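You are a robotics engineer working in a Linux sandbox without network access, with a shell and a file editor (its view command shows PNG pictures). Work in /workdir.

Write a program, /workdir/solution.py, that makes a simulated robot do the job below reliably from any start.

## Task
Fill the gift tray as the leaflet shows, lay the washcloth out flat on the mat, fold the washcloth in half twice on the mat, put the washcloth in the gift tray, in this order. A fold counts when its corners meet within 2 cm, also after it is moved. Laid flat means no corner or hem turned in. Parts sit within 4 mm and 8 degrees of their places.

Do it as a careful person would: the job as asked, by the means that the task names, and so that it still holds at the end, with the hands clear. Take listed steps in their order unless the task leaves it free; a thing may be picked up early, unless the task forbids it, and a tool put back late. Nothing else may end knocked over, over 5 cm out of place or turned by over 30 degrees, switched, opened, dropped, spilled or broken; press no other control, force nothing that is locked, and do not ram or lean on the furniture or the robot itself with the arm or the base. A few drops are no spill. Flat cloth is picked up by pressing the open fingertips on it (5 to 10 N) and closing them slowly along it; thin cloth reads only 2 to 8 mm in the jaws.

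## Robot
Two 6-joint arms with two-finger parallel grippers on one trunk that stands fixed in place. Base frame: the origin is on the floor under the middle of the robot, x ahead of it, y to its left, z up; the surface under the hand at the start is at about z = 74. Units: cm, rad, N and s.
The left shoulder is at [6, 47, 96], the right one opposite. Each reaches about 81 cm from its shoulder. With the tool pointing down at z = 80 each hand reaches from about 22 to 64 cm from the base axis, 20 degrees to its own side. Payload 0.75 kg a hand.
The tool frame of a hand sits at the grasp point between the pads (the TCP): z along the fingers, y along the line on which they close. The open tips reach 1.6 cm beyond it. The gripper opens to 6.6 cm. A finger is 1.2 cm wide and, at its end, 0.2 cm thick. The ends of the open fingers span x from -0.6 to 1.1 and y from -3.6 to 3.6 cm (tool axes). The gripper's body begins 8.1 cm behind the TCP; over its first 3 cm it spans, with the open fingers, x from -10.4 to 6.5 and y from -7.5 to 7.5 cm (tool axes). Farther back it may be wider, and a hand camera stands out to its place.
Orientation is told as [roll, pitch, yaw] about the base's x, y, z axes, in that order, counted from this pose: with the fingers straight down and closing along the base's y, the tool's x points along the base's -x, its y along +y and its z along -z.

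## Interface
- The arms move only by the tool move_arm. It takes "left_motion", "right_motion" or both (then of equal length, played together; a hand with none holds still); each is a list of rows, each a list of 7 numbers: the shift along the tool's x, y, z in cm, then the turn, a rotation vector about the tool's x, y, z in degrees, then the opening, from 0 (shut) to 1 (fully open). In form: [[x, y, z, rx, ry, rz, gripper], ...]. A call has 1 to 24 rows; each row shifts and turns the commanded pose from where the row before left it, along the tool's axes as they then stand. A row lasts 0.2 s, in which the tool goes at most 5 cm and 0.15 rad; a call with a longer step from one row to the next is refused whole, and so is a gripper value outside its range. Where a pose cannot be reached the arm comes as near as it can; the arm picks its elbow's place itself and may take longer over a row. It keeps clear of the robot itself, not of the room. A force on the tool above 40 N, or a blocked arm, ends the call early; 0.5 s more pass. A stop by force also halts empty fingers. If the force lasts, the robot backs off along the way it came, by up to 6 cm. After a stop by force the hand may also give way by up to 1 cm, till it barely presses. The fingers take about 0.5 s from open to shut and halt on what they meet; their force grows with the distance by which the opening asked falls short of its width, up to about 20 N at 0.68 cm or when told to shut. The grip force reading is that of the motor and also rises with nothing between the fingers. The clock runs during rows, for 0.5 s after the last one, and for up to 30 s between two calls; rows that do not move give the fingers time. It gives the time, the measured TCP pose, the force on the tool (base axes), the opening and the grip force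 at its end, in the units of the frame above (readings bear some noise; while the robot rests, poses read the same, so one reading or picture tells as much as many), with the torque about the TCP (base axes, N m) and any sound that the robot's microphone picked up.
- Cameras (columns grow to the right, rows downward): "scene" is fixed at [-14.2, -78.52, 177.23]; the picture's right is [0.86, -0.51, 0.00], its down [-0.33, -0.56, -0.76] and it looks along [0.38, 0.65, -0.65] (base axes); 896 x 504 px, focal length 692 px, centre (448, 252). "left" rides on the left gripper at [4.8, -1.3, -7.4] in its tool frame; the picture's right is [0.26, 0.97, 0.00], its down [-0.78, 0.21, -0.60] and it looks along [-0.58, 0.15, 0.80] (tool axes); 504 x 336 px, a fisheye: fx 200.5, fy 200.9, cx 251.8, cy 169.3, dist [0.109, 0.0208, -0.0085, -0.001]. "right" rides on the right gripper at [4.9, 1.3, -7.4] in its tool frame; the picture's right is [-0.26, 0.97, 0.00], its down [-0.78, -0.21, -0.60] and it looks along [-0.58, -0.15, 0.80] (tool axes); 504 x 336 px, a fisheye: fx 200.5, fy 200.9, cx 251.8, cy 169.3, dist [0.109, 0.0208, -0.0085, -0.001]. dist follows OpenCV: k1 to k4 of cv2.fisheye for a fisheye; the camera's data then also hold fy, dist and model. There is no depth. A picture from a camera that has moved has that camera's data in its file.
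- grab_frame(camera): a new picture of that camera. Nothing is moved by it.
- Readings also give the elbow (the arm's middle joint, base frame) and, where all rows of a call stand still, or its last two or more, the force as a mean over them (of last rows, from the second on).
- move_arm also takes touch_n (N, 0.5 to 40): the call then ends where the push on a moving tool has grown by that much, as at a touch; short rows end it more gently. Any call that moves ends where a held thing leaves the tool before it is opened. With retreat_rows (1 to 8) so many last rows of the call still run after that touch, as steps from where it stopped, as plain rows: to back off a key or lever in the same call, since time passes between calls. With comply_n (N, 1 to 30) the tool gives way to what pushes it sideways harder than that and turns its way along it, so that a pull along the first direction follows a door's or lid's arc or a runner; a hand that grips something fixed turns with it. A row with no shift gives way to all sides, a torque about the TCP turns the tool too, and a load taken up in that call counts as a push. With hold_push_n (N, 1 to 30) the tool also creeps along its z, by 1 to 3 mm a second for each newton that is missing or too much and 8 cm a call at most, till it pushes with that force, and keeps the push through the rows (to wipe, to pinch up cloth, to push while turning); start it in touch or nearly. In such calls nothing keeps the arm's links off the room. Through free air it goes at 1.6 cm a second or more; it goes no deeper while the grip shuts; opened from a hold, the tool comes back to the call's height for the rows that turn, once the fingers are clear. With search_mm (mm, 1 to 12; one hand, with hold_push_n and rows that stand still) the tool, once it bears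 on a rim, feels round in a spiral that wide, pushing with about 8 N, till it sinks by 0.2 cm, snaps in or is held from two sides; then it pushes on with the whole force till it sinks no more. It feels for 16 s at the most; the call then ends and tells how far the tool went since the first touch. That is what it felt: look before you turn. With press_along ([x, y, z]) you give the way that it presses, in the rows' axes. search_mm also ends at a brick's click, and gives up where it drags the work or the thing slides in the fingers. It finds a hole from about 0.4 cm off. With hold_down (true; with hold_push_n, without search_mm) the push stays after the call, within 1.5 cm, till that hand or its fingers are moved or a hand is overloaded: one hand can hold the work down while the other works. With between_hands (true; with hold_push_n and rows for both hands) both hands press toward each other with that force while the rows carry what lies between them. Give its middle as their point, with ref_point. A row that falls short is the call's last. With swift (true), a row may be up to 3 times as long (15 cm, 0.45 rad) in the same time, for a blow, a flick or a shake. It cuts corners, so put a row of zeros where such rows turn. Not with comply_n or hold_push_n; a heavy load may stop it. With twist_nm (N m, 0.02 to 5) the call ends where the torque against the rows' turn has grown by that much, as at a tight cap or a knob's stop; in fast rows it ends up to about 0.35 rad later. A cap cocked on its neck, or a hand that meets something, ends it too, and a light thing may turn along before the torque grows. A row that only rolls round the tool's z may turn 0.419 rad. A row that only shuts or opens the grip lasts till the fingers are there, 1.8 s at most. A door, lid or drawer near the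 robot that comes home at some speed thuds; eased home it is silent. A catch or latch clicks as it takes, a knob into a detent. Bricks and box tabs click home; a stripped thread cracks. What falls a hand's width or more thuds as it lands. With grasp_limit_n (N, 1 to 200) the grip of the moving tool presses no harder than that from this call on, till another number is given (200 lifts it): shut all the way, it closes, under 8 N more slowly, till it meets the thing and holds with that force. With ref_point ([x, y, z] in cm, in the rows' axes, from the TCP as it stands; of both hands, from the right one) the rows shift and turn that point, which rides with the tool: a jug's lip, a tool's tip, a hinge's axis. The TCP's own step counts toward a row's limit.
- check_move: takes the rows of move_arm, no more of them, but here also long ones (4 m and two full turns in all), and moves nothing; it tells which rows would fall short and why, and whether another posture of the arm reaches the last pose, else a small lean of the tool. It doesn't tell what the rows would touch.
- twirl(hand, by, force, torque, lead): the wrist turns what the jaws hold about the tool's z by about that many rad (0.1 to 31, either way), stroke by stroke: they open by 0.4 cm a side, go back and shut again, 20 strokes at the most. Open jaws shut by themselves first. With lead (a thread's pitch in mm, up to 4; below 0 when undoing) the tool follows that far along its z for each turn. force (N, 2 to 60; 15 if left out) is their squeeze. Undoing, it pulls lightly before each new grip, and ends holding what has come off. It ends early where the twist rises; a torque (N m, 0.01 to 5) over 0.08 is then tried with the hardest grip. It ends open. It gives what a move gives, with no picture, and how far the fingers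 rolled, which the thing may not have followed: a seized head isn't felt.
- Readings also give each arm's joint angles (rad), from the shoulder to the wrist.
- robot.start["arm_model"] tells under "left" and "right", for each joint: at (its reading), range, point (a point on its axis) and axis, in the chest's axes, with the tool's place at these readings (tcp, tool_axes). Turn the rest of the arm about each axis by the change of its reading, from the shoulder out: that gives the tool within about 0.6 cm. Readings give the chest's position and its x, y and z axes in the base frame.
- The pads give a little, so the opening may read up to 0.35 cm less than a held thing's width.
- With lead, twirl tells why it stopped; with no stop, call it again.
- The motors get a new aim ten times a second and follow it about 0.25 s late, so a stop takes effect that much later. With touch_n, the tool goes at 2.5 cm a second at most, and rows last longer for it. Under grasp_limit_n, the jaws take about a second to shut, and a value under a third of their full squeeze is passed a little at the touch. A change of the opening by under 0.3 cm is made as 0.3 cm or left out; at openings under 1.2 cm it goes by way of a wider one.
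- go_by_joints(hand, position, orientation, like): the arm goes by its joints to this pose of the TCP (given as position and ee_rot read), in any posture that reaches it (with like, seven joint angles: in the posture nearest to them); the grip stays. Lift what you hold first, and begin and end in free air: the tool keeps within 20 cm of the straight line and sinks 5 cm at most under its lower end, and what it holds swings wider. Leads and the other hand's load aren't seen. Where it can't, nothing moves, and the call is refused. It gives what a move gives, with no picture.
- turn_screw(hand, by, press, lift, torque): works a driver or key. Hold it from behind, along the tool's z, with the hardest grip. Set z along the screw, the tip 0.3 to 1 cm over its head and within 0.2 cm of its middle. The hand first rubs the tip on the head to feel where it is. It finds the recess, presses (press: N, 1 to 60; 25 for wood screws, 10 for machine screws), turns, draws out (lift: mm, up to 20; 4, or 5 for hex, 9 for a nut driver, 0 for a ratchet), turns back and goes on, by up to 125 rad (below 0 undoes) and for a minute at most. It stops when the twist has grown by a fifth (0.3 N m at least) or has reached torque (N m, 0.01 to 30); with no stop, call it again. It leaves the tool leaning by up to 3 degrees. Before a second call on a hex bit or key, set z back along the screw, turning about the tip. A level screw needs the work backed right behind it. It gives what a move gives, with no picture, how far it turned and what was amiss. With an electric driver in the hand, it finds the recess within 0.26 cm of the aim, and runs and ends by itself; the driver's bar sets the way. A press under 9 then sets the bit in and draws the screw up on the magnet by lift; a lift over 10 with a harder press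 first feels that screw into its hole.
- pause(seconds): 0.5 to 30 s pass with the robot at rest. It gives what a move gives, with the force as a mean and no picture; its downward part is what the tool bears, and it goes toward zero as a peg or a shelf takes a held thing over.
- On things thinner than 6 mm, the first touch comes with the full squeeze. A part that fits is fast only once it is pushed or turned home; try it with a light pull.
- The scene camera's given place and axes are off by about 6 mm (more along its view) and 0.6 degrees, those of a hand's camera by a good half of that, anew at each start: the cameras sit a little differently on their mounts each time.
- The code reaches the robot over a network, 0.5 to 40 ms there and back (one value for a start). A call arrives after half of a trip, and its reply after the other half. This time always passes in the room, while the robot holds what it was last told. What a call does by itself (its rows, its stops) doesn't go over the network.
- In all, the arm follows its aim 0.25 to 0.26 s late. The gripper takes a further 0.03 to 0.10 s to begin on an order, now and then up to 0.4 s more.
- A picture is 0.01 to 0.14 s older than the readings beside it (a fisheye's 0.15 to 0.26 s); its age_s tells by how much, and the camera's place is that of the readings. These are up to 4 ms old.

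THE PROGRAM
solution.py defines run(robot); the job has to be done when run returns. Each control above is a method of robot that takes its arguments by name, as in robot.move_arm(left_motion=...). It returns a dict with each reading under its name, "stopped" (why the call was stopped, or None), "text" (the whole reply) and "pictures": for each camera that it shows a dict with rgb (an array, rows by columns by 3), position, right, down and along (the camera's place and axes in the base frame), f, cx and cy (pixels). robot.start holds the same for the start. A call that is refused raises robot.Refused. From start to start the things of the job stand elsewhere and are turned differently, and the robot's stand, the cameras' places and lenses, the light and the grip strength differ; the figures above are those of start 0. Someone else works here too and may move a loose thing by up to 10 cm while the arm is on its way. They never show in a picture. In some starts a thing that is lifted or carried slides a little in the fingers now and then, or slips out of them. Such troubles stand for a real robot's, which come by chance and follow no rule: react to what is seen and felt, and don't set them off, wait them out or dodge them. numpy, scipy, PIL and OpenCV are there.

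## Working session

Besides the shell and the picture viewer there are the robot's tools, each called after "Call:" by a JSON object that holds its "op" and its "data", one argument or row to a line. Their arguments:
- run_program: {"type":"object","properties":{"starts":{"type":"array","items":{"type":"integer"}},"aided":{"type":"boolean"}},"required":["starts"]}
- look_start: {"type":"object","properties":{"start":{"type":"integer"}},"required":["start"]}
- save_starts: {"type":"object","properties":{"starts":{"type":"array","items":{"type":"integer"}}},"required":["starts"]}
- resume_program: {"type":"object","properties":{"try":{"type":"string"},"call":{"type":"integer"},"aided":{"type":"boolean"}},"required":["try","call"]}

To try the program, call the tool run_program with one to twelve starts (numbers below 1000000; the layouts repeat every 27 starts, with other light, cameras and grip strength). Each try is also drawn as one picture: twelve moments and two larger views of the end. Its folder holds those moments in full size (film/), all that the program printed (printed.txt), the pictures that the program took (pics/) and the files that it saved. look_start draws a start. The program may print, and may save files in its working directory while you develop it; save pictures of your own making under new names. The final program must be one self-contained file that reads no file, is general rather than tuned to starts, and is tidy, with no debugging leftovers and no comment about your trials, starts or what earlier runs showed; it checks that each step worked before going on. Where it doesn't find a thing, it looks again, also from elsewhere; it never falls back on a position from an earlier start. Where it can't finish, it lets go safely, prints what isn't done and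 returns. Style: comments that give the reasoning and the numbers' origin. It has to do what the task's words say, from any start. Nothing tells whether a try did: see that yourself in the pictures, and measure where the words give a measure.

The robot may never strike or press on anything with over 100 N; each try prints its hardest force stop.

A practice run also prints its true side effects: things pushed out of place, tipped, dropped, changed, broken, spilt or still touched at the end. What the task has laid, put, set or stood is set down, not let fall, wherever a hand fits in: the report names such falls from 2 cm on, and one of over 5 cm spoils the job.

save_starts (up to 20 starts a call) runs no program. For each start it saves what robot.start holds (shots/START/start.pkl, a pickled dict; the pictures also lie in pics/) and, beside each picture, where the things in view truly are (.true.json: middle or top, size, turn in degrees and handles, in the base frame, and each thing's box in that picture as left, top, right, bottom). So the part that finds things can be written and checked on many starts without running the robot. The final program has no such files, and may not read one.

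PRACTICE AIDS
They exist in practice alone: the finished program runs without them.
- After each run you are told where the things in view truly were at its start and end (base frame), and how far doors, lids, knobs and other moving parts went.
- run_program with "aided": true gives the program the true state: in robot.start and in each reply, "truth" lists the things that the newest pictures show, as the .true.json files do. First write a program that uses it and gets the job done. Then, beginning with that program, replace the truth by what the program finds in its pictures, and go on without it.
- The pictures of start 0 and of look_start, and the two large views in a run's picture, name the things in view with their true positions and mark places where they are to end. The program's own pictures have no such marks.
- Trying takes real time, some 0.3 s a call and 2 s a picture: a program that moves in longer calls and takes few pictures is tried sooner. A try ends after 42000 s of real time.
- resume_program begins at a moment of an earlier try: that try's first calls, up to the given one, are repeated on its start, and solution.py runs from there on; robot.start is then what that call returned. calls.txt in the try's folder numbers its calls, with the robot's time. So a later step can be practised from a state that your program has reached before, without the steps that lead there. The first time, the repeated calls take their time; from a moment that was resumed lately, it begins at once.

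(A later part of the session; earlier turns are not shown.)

```bash
cd /workdir; wc -l src/*.py
```

```text
   449 src/a_core.py
   338 src/b_view.py
    97 src/c_shapes.py
   203 src/d_things.py
   543 src/e_bench.py
   313 src/f_tray.py
   110 src/g_outline.py
   114 src/h_layers.py
   341 src/h_spread.py
   271 src/i_fold.py
   175 src/j_job.py
    17 src/z_run.py
  2971 total
```

```bash
cd /workdir; cat src/i_fold.py
```

```text
# ---------------------------------------------------------------------------
# Folding the cloth
# ---------------------------------------------------------------------------

# A scoop has one fingertip on the mat, so far outside a hem, and the other one on the cloth.
SCOOP_GAP = 1.17
# For the near hem and for the strip's end: the opening before the scoop, its distance from
# the corner, and how far beyond the fingertips the edge comes to lie when it is let go.
HEM_OPENING, HEM_INSET, HEM_UNROLL = 3.4, 2.5, 1.8
END_OPENING, END_INSET, END_UNROLL = 4.6, 7.2, 3.4


class Folder(Spreader):
    """Both hands make the first fold, which leaves a strip across the mat, open toward
    the robot. One hand makes the second: it lays the strip's near end on its far one."""

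    def __init__(self, robot):
        super().__init__(robot)
        self.cloth_at, self.held, self.misses = None, [], 0
        self.chance = np.random.default_rng(0)
        self.layers, self.open_corners = None, []

    def spread(self):
        """Returns the corners of the cloth, once it lies flat on the mat."""
        best, stalled = 0.0, 0
        for _ in range(30):
            outline = self.find_cloth()
            corners = outline.box()[0]
            if self.lies_flat(outline) and self.on_mat(corners) and self.ready_to_fold(corners):
                return corners
            best, stalled = (outline.area, 0) if outline.area > best + 30 else (best, stalled + 1)
            try:
                # A fold that four lays have not opened runs through the pinched tips.
                self.lay_again(outline, outline.tips(), stalled > 3 and best < 0.88 * CLOTH_SIDE ** 2)
                self.misses = 0
                if stalled > 3:
                    best, stalled = 0.0, 0
            except MISHAPS as reason:
                say("LOST", reason)
                self.put_down()
        raise Trouble("the washcloth could not be laid out flat")

    def folding_arm(self):
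        """The hand that makes the second fold, from its own side."""
        return self.nearest(self.mat[:3, 3])

    # ---- scooping up a hem

    @staticmethod
    def scooping(arm, point, inward, tilt, yaw=None):
        """A pose whose jaws close along a direction, with the fingers tilted that way."""
        if yaw is None:
            yaw = arm.azimuth(point) + wrap(bearing(inward) + 90 - arm.azimuth(point), 180)
        return arm.leaning(arm.hand(point, yaw, tilt, bearing(inward), TIPS), TIPS)

    @staticmethod
    def bearing_down(arm, M, opening):
        """A pose lowered till the lower fingertip presses on the mat with about 10 N. Against
        a table the arm gives 1 cm to 22 N at 45 cm from its shoulder, and to 10 N at 58 cm."""
        lowest = apply(M, [[x, side * opening / 2, TIP] for x in (-0.1, 0.9) for side in (1, -1)])[:, 2].min()
        depth = np.clip(0.45 * (norm((M[:3, 3] - arm.shoulder)[:2]) / 45) ** 3, 0.35, 0.9)
        return raised(M, MAT_TOP - depth - lowest)

    def scoop(self, targets, inward, opening, layers):
        """Presses one fingertip on the cloth and the other on the mat outside its hem, and shuts them."""
        for height, speed in ((3.0, 15), (2.0, 5)):
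            self.go({arm: [raised(M, height)] for arm, M in targets.items()}, speed)
        self.go({arm: [self.bearing_down(arm, M, opening)] for arm, M in targets.items()}, 4, free=False)
        self.stage("pressed")
        self.grip(list(targets), 0)
        self.go({arm: [arm.leaning(shifted(M, inward + 4.5 * UP), TIPS)] for arm, M in targets.items()}, 8)
        self.stage("lifted")
        if min(arm.width for arm in targets) < (layers - 0.5) * CLOTH_LAYER:
            raise Lost("a hand missed the washcloth's hem")

    # ---- the first fold

    def hem_corners(self, points):
        """Corners at the ends of a hem that faces the robot, for the left and the right hand."""
        aside = unit(level(points[0] - points[1]))
        return {arm: Corner(None, self.ground(point), np.cross(UP, aside), arm.side * aside) for arm, point in zip(self.arms, points)}

    def near_corners(self, corners):
        return self.hem_corners([corners[np.argmax(corners @ (-1, arm.side, 0))] for arm in self.arms])

    def hem_scoops(self, corners):
        return {arm: self.scooping(arm, corner.at(SCOOP_GAP - HEM_OPENING / 2, -HEM_INSET, 0), -corner.first, 5)
                for arm, corner in corners.items()}

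    def ready_to_fold(self, corners):
        scoops = self.hem_scoops(self.near_corners(corners))
        return not self.hands_meet(scoops) and all(arm.can(shifted(M, -0.4 * AHEAD - UP)) for arm, M in scoops.items())

    def over_hem(self, corners, span, back, height):
        """Poses for bringing the held hem down on the one that lies, counted from where the hands
        let go. The cloth gives back a fifth of the skew, and a skewed fold also slides sideways."""
        arm = self.folding_arm()
        tops = self.hem_corners([corner.at(1.25 * SKEW[int(side is not arm)], 0, 0) - 0.7 * corners[arm].second
                                 for side, corner in corners.items()])
        middle = sum(corner.at(-HEM_UNROLL, 0, 0) for corner in tops.values()) / 2
        return {side: [self.scooping(side, middle + corner.axes @ (-back, span / 2, height), -corner.first, 0)]
                for side, corner in tops.items()}

    def fold_once(self, corners):
        """Takes the near hem, lets the cloth hang, lays half of it down again away from the robot,
        and brings the held hem back onto the other one, which now lies nearest."""
        corners = self.near_corners(corners)
        self.go({arm: [self.scooping(arm, corner.at(-1, -HEM_INSET, 12), -corner.first, 0)] for arm, corner in corners.items()},
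                openings={arm: HEM_OPENING for arm in self.arms})
        for arm, corner in corners.items():
            corner.follow(self.look(arm))
        self.hem_stage("hem", corners)
        span = norm(corners[self.left].point - corners[self.right].point) - 2 * HEM_INSET - 0.2
        self.scoop(self.hem_scoops(corners), AHEAD, HEM_OPENING, 1)
        # The strip is to lie near the folding hand, but clear of the plate, and so far
        # inside the mat that the hanging hem does not catch on the mat's edge.
        x, y = self.mat[:2, 3]
        hem = np.array([max(28.4, x - 16.2), np.clip(6.5 * self.folding_arm().side, y - 2, y + 2), MAT_TOP])
        # The lower hem lands 3.7 cm nearer than it would if it were drawn taut.
        length = CLOTH_SIDE + SCOOP_GAP - HEM_OPENING
        holds = {arm: (arm.side * span / 2 * heading(90), -90 * arm.side) for arm in self.arms}
        paths = self.lay_paths(holds, hem + (length + 3.7) * AHEAD, AHEAD, length, 5)
        self.cloth_at, self.held = hem + CLOTH_SIDE / 4 * AHEAD, []
        self.go({arm: path[:1] for arm, path in paths.items()}, 14)
        self.go({arm: [path[1], self.carrying(arm, hem + holds[arm][0] + (length - 7.8, 0, 11), holds[arm][1])]
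                 for arm, path in paths.items()}, 14)
        corners = self.hem_corners([hem + side * CLOTH_SIDE / 2 * heading(90) for side in (1, -1)])
        self.go(self.over_hem(corners, span, 5.5, 9), 9)
        for arm, corner in corners.items():
            corner.follow(self.look(arm))
            # The hem's upper edge lies 0.3 cm above the mat, and is seen at a slant.
            corner.point = corner.point + 0.3 * level(arm.view.eye - corner.point) / (arm.view.eye - corner.point)[2]
        self.hem_stage("hlook", corners)
        corners = self.hem_corners([corner.point for corner in corners.values()])
        self.go(self.over_hem(corners, span, 1.4, 5.4), 9)
        self.go(self.over_hem(corners, span, 0, 1.6), 5)
        self.release(self.arms, corners[self.left].first, 3.5)
        self.hem_stage("hreleased")

    def hem_stage(self, *a, **k):
        pass

    # ---- seeing how the corners lie

    def in_sight(self, eye, points):
        """For each of some points, whether none of the known things hides it."""
        frames = [(inv(thing.pose), part.solid) for thing in self.known() for part in thing.shape.parts]
        return np.all([entry(apply(M, eye), apply(M, points) - apply(M, eye), solid) > 1 for M, solid in frames], axis=0)

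    def eyeing(self, arm, eye, corner):
        """A pose with the camera at a place and a corner in free view, or None. Corners
        float by up to 3.5 cm, and the hand stays above that."""
        around = np.array([corner.at(*offset) for offset in itertools.product((-3.5, 1), (-3.5, 1), (0, 3))])
        lens, found = arm.mount()[:3, 3], []
        leans = itertools.product((15, 30, 45), (bearing(corner.point - eye), arm.azimuth(eye)))
        for (tilt, lean), yaw in itertools.product([(0, 0), *leans], range(0, 360, 20)):
            M = arm.hand(eye, yaw, tilt, lean, lens)
            if apply(M, HAND_CORNERS)[:, 2].min() > corner.point[2] + 4.5:
                view = arm.view.moved_to(M)
                if view.at(view.clear, around).min() > 0.99:
                    # The lens is sharpest in the middle, and turning the wrist takes time.
                    turn = norm(rotvec(M[:3, :3].T @ arm.tool[:3, :3]))
                    found.append((norm(view.project(corner.point) - view.centre) / 100 + tilt / 60 + turn / 2, len(found), M))
        return next((M for _, _, M in sorted(found) if arm.can(M) and self.clear_of_things(raised(M, -1), FULL_OPEN)), None)

    def glance(self, arms, corner, offset):
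        """A picture of a corner from an offset, by the first hand that can take it, or None.
        The eye comes nearer, and then looks more steeply, where the reach or the tray is in its way."""
        edges = [corner.at(*point, 0.3) for point in ((0, 0), (-2.5, 0), (0, -2.5))]
        for slant, arm, scale in itertools.product(((1, 1), (1, 0.5), (0.5, 1), (0.5, 0.5)), arms, (1, 0.7)):
            eye = corner.at(*scale * np.r_[slant, 1] * offset)
            M = self.eyeing(arm, eye, corner) if not any(offset[:2]) or self.in_sight(eye, edges).all() else None
            if M is not None:
                self.travel(arm, M, FULL_OPEN)
                return self.look(arm)
        return None

    def inspect(self, corner, offsets):
        """Looks at a corner from above and then from low down, for the guesses to be fitted to."""
        arms = sorted(self.arms, key=lambda arm: -arm.side * corner.point[1])
        view = self.glance(arms, corner, (0, 0, 18))
        if view is None:
            raise Lost("the washcloth's corners are out of sight")
        sights = [corner.follow(view)]
        views = [self.glance(arms, corner, (*offset, 14)) for offset in offsets]
        self.layers.sights[corner.stage] = sights + list(filter(None, map(corner.sight, filter(None, views))))

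    def measure(self, stages, way, out, length):
        """Finds the folded cloth, checks its size and notes its open corners, which are
        to face `out`, and along `way` or, at the strip's near end, against it."""
        outline = self.find_cloth()
        corners = outline.box()[0]
        sides = corners - np.roll(corners, 1, axis=0)
        R = spin(np.average([wrap(bearing(side) - bearing(way), 90) for side in sides], weights=norm(sides)))
        way, out = R @ way, R @ out
        self.open_corners = []
        for stage in stages:
            first = -way if stage == NEAR_END else way
            self.open_corners.append(Corner(stage, self.ground(corners[np.argmax(corners @ (first + out))]), first, out))
        size = np.ptp(outline.points @ np.c_[way, out], axis=0)
        say("size", size, round(outline.area), bearing(way).round())
        # The corners' spread of up to 2 cm adds to a side, and the bulge of a fold takes 1 cm off.
        if np.abs(size - (length + 0.7, CLOTH_SIDE / 2 + 0.7)).max() > 2.3 or outline.area < 0.8 * size.prod():
            raise Lost("the washcloth is not folded in half")
        return outline

    def judge(self, least):
        self.layers.sift()
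        say("odds", self.layers.odds())
        if self.layers.odds() < least:
            raise Lost("the washcloth's corners do not meet")

    def check_strip(self, least):
        self.layers = Layers(self.chance)
        self.measure((FAR_END, NEAR_END), -self.folding_arm().side * heading(90), -AHEAD, CLOTH_SIDE)
        for corner in self.open_corners:
            self.inspect(corner, ((0, -16), (0, 14)))
        self.judge(least)

    def check_packet(self, stage, way, out, least):
        """Seen from inside, the top corner stands out most; from outside, the bottom one."""
        outline = self.measure((stage,), way, out, CLOTH_SIDE / 2)
        if not (self.in_tray(outline.points) if stage == IN_TRAY else self.on_mat(outline.points)):
            raise Lost("the washcloth does not lie in its place")
        self.inspect(*self.open_corners, [(offset, offset) for offset in (-11, -20, 8, 17)])
        self.judge(least)

    # ---- the second fold

    def fold_again(self):
        """Scoops up both layers at the strip's near end, with the outer finger on the mat, and
        lays them on the far end. All is measured from the middle between a corner's layers."""
        arm, (far, near) = self.folding_arm(), self.open_corners
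        other, way, out = self.other(arm), far.first, far.second
        self.rise(arm)
        self.go({arm: [self.scooping(arm, near.at(-2, -2, 12), way, 0)], other: [other.viewing(far.point, 30, -other.side * 60, 12, 5)]},
                openings={arm: END_OPENING, other: FULL_OPEN})
        start = self.layers.middle(near, self.look(arm))
        self.stage("before", start=start, d=way, h=-out)
        # At a tilt of 11 degrees the inner fingertip stands 0.9 cm high, as the two layers do.
        grip = start + (END_OPENING / 2 - SCOOP_GAP) * way - END_INSET * out
        self.scoop({arm: self.scooping(arm, grip, way, 11)}, way, END_OPENING, 2)
        # The pinch has drawn the strip along by about 2 cm.
        far.point = far.at(-2, 0, 0)
        goal = self.layers.middle(far, self.look(other))
        self.stage("goal", goal=goal)
        self.make_way(other, pose(goal))
        end = goal - END_UNROLL * way - (END_INSET - 0.1) * out
        # The arc stays inside the circle that the taut half would sweep, so nothing is dragged.
        arc = [self.scooping(arm, end - back * way + height * UP, -way, 0)
               for back, height in ((16.8, 7.5), (11.3, 10), (4.8, 9), (1.4, 5.7), (0, 2.6))]
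        self.go({arm: arc[:-1]}, 9)
        self.go({arm: arc[-1:]}, 5)
        self.stage("down")
        self.cloth_at, self.open_corners = far.at(-7.5, -7.5, 0), [far]
        self.release([arm], way, 3.5)
        self.stage("released")
        return way, out

    def unfold(self):
        """Lays the folded cloth out anew, by its top layer at the open corners."""
        corners, self.open_corners, self.held = self.open_corners, [], []
        outline = self.find_cloth()
        tips = [tip for tip in outline.tips() if any(norm(tip.point - corner.point) < 5 for corner in corners)]
        if tips and outline.area < 0.65 * CLOTH_SIDE ** 2:
            self.lay_again(outline, tips, layers=4 // len(corners))

    def stage(self, *a, **k):
        pass
```

```bash
cd /workdir; cat src/j_job.py src/z_run.py src/h_layers.py
```

```text
# ---------------------------------------------------------------------------
# Putting the folded cloth into the tray, and the job as a whole
# ---------------------------------------------------------------------------

# The packet is gripped at one open edge, so far inside its open corners along and across that
# edge. Laid down again, its middle trails so far behind the fingertips, and since it hung
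# from off its middle, it has turned by so many degrees.
PACKET_GRIP, PACKET_MIDDLE, PACKET_TURN = np.array([-2.6, -2.25]), np.array([2.7, 4.7]), 16
# The fingertips' way along that edge's direction, their height and their tilt. They rise over
# the packet, so that it is not dragged, and come down trailing it, so that nothing turns under.
PACKET_LIFT = ((-1, 3.2, 25), (-3.8, 6.3, 20), (-10, 11, 10), (-10.5, 16, 5))
PACKET_LAY = ((-12.7, 16.5, 5), (-10.9, 11.5, 10), (-3.8, 6.3, 20), (-1, 3.2, 25), (0, 1.5, 25))
# The opening and the tilt, step by step, as the jaws close on it.
PACKET_CLOSING = ((FULL_OPEN, 12), (4.4, 17), (2.3, 26))
PACKET_HANG = 17.5   # from the grip to the farthest corner
PACKET_WIDTH = 4.4 * CLOTH_LAYER   # the least that the jaws read on four layers with a little slack
# How sure it has to be that the corners meet, the first, second, ... time that the cloth is folded.
LEAST_ODDS = (0.8, 0.8, 0.7, 0.5, 0.0)


class Worker(Folder):

    def packet_path(self, point, out, yaw, steps):
        return [self.scooping(self.right, point + along * out + height * UP, -out, tilt, yaw) for along, height, tilt in steps]

    def roll_on(self, path):
        """The right wrist's widest roll on a path; None if it is out of reach or passes the roll's end."""
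        rolls = [self.right.solve(M)[5] for M in path] if self.right.can(*path) else None
        return np.abs(rolls).max() if rolls and np.ptp(rolls) < 2 else None

    def tray_lays(self, corner, yaw):
        """For a grip with some yaw, the ways to lay the packet into the tray, as cost, path and
        the directions that the open edges then face. The open corner is best seen if it points
        away from the insert and to where the hand can go."""
        tray, found = self.things[TRAY].pose, []
        centre, askew = apply(tray, CLOTH_PLACE), PACKET_TURN * np.linalg.det(corner.axes)
        for turn in (0, 180, -90):
            change = yaw_of(tray) + turn - askew - bearing(corner.second)
            way, out = spin(change) @ corner.first, spin(change) @ corner.second
            path = self.packet_path(centre + PACKET_MIDDLE @ (way, out), out, yaw + change, PACKET_LAY)
            roll = self.roll_on(path + [self.right.leaning(shifted(path[-1], 2 * out + UP), TIPS)])
            if roll is not None and all(self.clear_of_things(M, 4.5 if M is path[-1] else 1.5) for M in path):
                eye = centre + 17 * (way + out)
                awkward = max(0.0, 22 - eye[0], norm((eye - self.right.shoulder)[:2]) - 52) / 5 + 2 * (way @ tray[:3, 1] > 0.5)
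                found.append((roll / 4 + awkward, path, way, out))
        return found

    def packet_yaw(self, corner):
        """The right hand's yaw for taking the packet to the tray, and a pose for looking at it first."""
        arm, out, plans = self.right, corner.second, []
        for yaw in bearing(out) + np.array([90, -90]):
            path = self.packet_path(corner.at(*PACKET_GRIP - 0.6, 0), out, yaw, ((0, -1, 12), (0, -1, 26)) + PACKET_LIFT)
            above = arm.viewing(corner.at(-1, -1, 0), 21, yaw, 0, 5)
            roll = None if above is None else self.roll_on([above] + path)
            if roll is not None:
                plans += [(cost + roll / 4 + 5 * (roll > 2.85), yaw, above) for cost, *_ in self.tray_lays(corner, yaw)]
        if not plans:
            raise Lost("the washcloth cannot be carried to the tray")
        return min(plans, key=lambda plan: plan[0])[1:]

    def take_packet(self, corner):
        """Scoops up all four layers; returns the hand's yaw. The jaws close by steps while the hand
        tilts, so that the outer finger stays on the mat and the inner one does not ruck the top layer."""
        arm, out = self.right, corner.second
        for last in (False, False, True):
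            yaw, above = self.packet_yaw(corner)
            self.travel(arm, above, FULL_OPEN)
            point = self.layers.middle(corner, self.look(arm)) + PACKET_GRIP @ (corner.first, out)
            self.stage("cbefore", arm)
            self.go({arm: self.packet_path(point, out, yaw, ((0, 7, 12), (0, 3.6, 12)))}, 15)
            self.go({arm: self.packet_path(point, out, yaw, ((0, 2.6, 12),))}, 5)
            for opening, tilt in PACKET_CLOSING:
                M = self.bearing_down(arm, self.scooping(arm, point, -out, tilt, yaw), opening)
                # As the cloth buckles between the jaws, the robot may take it for lost and stop.
                any(self.move_both({arm: [M]}, 4, {arm: opening}, free=False) for _ in range(2))
            self.grip(arm, 0)
            self.stage("cshut", arm)
            # If the lowest layer was missed, the cloth springs back when it is let go.
            if arm.width > (3.5 * CLOTH_LAYER if last else PACKET_WIDTH):
                self.go({arm: self.packet_path(point, out, yaw, PACKET_LIFT)}, 12)
                self.stage("chang", arm)
                return yaw
            self.release([arm], opening=FULL_OPEN)
        raise Lost("the pinch did not take all four layers")

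    def tray_stayed(self, view):
        """Whether bare ground begins within 1.2 cm of each wall that shows past the hanging cloth."""
        ground, clear = view.mask("table") | view.mask("mat"), view.clear & ~view.mask("cloth")
        corners = apply(self.things[TRAY].pose, rectangle(0, 0, *TRAY.size[:2], TRAY_RIM))
        for start, end in zip(corners, np.roll(corners, -1, axis=0)):
            outer, inner = (np.linspace(start, end, 20)[2:-2] + side * np.cross(unit(end - start), UP) for side in (1.2, -1.2))
            shown = (np.minimum(view.at(clear, outer), view.at(clear, inner)) > 0.99) & self.in_sight(view.eye, outer)
            right = view.at(ground, outer) - view.at(ground, inner) > 0.5
            say("wall", shown.sum(), right[shown].sum())
            if shown.sum() > 5 and right[shown].mean() < 0.3:
                return False
        return True

    def over_tray(self, corner, yaw):
        """Brings the hanging packet over the gifts to where it is to come down; returns that lay."""
        arm, lays = self.right, self.tray_lays(corner, yaw)
        if not lays:
            raise Lost("the tray is out of reach")
        _, path, way, out = min(lays, key=lambda lay: lay[0])
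        height = self.top(self.things[TRAY]) + PACKET_HANG
        self.go({arm: [arm.leaning(raised(M, height - tips_of(M)[2]), TIPS) for M in (arm.tool, path[0])]}, 15)
        return path, way, out

    def put_in_tray(self):
        """Returns the directions that the packet's open edges face in the tray."""
        arm, (corner,), tray = self.right, self.open_corners, self.things[TRAY]
        yaw = self.take_packet(corner)
        path, way, out = self.over_tray(corner, yaw)
        if not self.tray_stayed(self.look(arm)):
            self.find(tray)
            path, way, out = self.over_tray(corner, yaw)
        self.go({arm: path}, 10)
        self.stage("claid", arm)
        self.cloth_at = apply(tray.pose, CLOTH_PLACE)
        self.release([arm], 1.5 * out, 4.5)
        self.stage("cdone", arm)
        # The cloth may have drawn the tray along.
        self.spot(tray, self.views_of(arm, tray.middle, 30), self.around(tray.middle))
        self.cloth_at = apply(tray.pose, CLOTH_PLACE)
        return way, out

    def do_cloth(self):
        """Cloth does not fold the same way twice. So it is unfolded and done again till its corners
        are likely to meet in the tray, and the more often it has been folded, the less is asked."""
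        self.cloth_at, self.cloth_points = self.cloth_points.mean(0), np.zeros((0, 3))
        odds = list(LEAST_ODDS)
        for _ in range(12):
            try:
                if self.open_corners:
                    self.unfold()
                self.fold_once(self.spread())
                least = odds.pop(0) if odds else 0.0
                # While steps are still to come, their scatter keeps the odds down.
                self.check_strip(0.5 * least)
                self.check_packet(ON_MAT, *self.fold_again(), 0.7 * least)
                return self.check_packet(IN_TRAY, *self.put_in_tray(), least)
            except MISHAPS as reason:
                say("LOST", repr(reason))
                self.put_down()
        raise Trouble("the washcloth could not be folded and put into the tray")

    def check_gifts(self):
        """Puts back any gift that the cloth or a hand has since knocked out of its pocket."""
        insert, doubtful = self.things[INSERT], GIFTS
        for distance in (24, 19):
            views = self.views_of(self.right, insert.middle, distance) if doubtful else []
            if any(self.refit(insert, view) for view in views):
                doubtful = [shape for shape in doubtful if not self.seated(shape, views)]
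        for shape in doubtful:
            gift, seat = self.things[shape], insert.pose @ SEATS[shape]
            self.find(gift, fallen=True)
            if norm((gift.pose - seat)[:3, 3]) > 1.2 or lean_of(gift.pose) > 20:
                self.persist(gift, lambda: self.pack(shape))

    def stand_clear(self):
        """Sets down whatever the hands still hold, opens them, and takes them away."""
        for arm in self.arms:
            for thing in self.load(arm):
                if thing.carrier is arm:
                    with contextlib.suppress(Trouble, *MISHAPS):
                        self.set_down(arm, thing, thing.origin)
        if self.cloth_at is not None:
            with contextlib.suppress(Trouble, *MISHAPS):
                self.put_down()
        for arm in self.arms:
            with contextlib.suppress(Trouble):
                self.rise(arm)
                self.travel(arm, self.parking(arm), FULL_OPEN)


def run(robot):
    worker = Worker(robot)
    to_do = ["filling the gift tray", "laying the washcloth flat, folding it twice and putting it in the tray",
             "checking that the gifts are still in their places"]
    try:
        worker.mat, views = calibrate(worker)
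        worker.take_stock(views)
        for step in (worker.fill_tray, worker.do_cloth, worker.check_gifts):
            step()
            to_do.pop(0)
        if worker.layers.odds() < 0.5:
            print("In doubt: the washcloth's corners may lie more than 2 cm apart.")
    except (Trouble, *MISHAPS) as reason:
        print(f"Stopped, because {reason}. Not done: {'; '.join(to_do)}.")
    worker.stand_clear()


# ---------------------------------------------------------------------------
# How the corners of the folded cloth lie on one another
# ---------------------------------------------------------------------------

NEAR_END, FAR_END, ON_MAT, IN_TRAY = range(4)   # both ends of the strip, then the packet in two places
# The layers of a fold lie 0.55 cm apart, so the second fold leaves the inner one pi * 0.55 =
# 1.75 cm too long. A slant of the first fold moves a part of that to the strip's other end.
# For that the upper layer stands out by this much at the near end, and short at the far one.
SURPLUS, SKEW = 1.75, np.array([0.7, -0.65])
FACING = np.array([heading(angle)[:2] for angle in (12, 34, 56, 78)])


class Corner:
    """An open corner of the folded cloth: the point of the floor where its outermost
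    edges cross, and the two directions that they face."""

    def __init__(self, stage, point, first, second):
        self.stage, self.point, self.first, self.second = stage, point, first, second
        self.axes = np.c_[first, second, UP]

    def at(self, *offset):
        return self.point + self.axes @ offset

    def edge(self, view):
        """The points of a picture's outline round the corner, in its axes; None if they are hidden."""
        outline = Outline([view], (self.point[:2] - 11, self.point[:2] + 11), self.point[2], 0.08)
        spots = ((outline.points - self.point) @ self.axes)[:, :2]
        own = norm(spots - spots[spots.sum(1).argmax()]) < 3
        return spots[own] if outline.area > 20 and outline.real[own].all() else None

    def follow(self, view):
        """Moves the point to where a picture from above shows it; returns that sight."""
        spots = self.edge(view)
        if spots is None or norm(spots.max(0)) > 5:
            raise Lost("the washcloth is no longer where it was")
        self.point = self.at(*spots.max(0), 0)
        return (view.eye - self.point) @ self.axes, ((spots - spots.max(0)) @ FACING.T).max(0)

    def sight(self, view):
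        """The camera's place, and how far out it sees the cloth reach in some directions."""
        spots = self.edge(view)
        return None if spots is None else ((view.eye - self.point) @ self.axes, (spots @ FACING.T).max(0))


class Layers:
    """The layers of plain cloth cannot be told apart in a picture, but its outline is seen to
    1 mm, and a slanted view shifts high corners against low ones. So many guesses are drawn from
    the way that folds scatter, and each wanders till it fits the outlines that have been seen."""

    def __init__(self, chance):
        self.chance, self.sights = chance, {}
        self.luck = chance.normal(size=(200, 32))

    @staticmethod
    def corners(luck):
        """For each stage the corners of all guesses, from the lowest layer up, in a Corner's axes."""
        wild = np.sinh(0.5 * luck) / 0.5   # big slips are less rare than a bell curve has them
        # The means and spreads are measured ones, in cm. The first fold is off at each end
        # across the strip (skew) and along it (slide), partly at both ends alike.
        skew = SKEW + 0.3 * (wild[:, :1] + wild[:, 1:3])
        slide = 0.3 * (skew[:, :1] - skew[:, 1:]) + (0.35, 0.05) + 0.18 * (wild[:, 3:4] + wild[:, 4:6])
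        near, far = np.c_[-slide[:, 0], skew[:, 0]], np.c_[slide[:, 1], skew[:, 1]]
        # The second fold lays the near pair of corners on the far pair.
        upper = near + (SURPLUS, -0.25) + (0.27, 0.22) * wild[:, 6:8]
        lower = far + (0.0, 0.12) + (0.08, 0.18) * wild[:, 8:10]
        packet = np.stack([-lower, lower, upper, -upper], 1) / 2
        packet[:, 2:] += (0.0, -0.3) + (0.4, 0.27) * wild[:, None, 10:12]
        # Carrying shears the layers a little, and the lowest ones are held least well.
        carried = packet + np.outer((-0.5, -0.15, 0.1, 0.5), (0, 1))
        carried += ((0.3, 0.5), (0.3, 0.4), (0.2, 0.2), (0.2, 0.2)) * wild[:, 12:20].reshape(-1, 4, 2)
        places = np.hstack([np.stack([0 * near, near, 0 * far, far], 1), packet, carried])
        # Corners float above the floor: by so much, give or take so much.
        usual, spread = np.array([(0.35, 0.2), (1.05, 0.5)] * 2 + [(0.3, 0.12), (0.8, 0.25), (1.7, 0.4), (2.55, 0.4)] * 2).T
        stages = np.split(np.dstack([places, np.maximum(0.2, usual + spread * wild[:, 20:])]), (2, 4, 8), axis=1)
        return [stage - stage.max(1, keepdims=True) * (1, 1, 0) for stage in stages]

    @staticmethod
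    def misses(corners, sight):
        """How much farther than the guesses a picture shows the cloth to reach."""
        eye, reach = sight
        shadows = eye[:2] + (corners - eye)[..., :2] * eye[2] / (eye[2] - corners[..., 2:])
        return reach - (shadows @ FACING.T).max(1)

    def misfit(self, luck):
        """Minus the log of each guess's likelihood. A shift of all corners together is free."""
        total, stages = 0.0, self.corners(luck)
        for stage, sights in self.sights.items():
            misses = np.stack([self.misses(stages[stage], sight) for sight in sights], 1)
            misses -= misses.mean(1, keepdims=True) @ FACING @ np.linalg.pinv(FACING)
            total = total + 4 * np.log1p((misses ** 2).mean(2) / 0.16 ** 2).sum(1)
        return total

    def sift(self):
        """Metropolis steps that keep the bell curve of the luck, at first with a lenient misfit."""
        misfit, shape = self.misfit(self.luck), self.luck.shape
        for leniency in np.maximum(np.geomspace(8, 0.125, 900), 1):
            share = self.chance.uniform(size=shape) ** 2 * (self.chance.uniform(size=shape) < 0.12)
            luck = np.sqrt(1 - share ** 2) * self.luck + share * self.chance.normal(size=shape)
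            new = self.misfit(luck)
            better = new - misfit < leniency * self.chance.exponential(size=len(luck))
            self.luck[better], misfit[better] = luck[better], new[better]

    def middle(self, corner, view):
        """The point of the floor under the mean of a corner's layers, by a new picture from above."""
        corners = self.corners(self.luck)[corner.stage]
        shift = np.linalg.pinv(FACING) @ self.misses(corners, corner.follow(view)).mean(0)
        return corner.at(*corners.mean((0, 1))[:2] + shift, 0)

    def odds(self):
        """The share of the guesses in which all corners meet within 2 cm, at every stage."""
        places = [corners[..., :2] for corners in self.corners(self.luck)]
        return np.all([norm(stage[:, None] - stage[:, :, None]).max((1, 2)) < 2 for stage in places], axis=0).mean()
```

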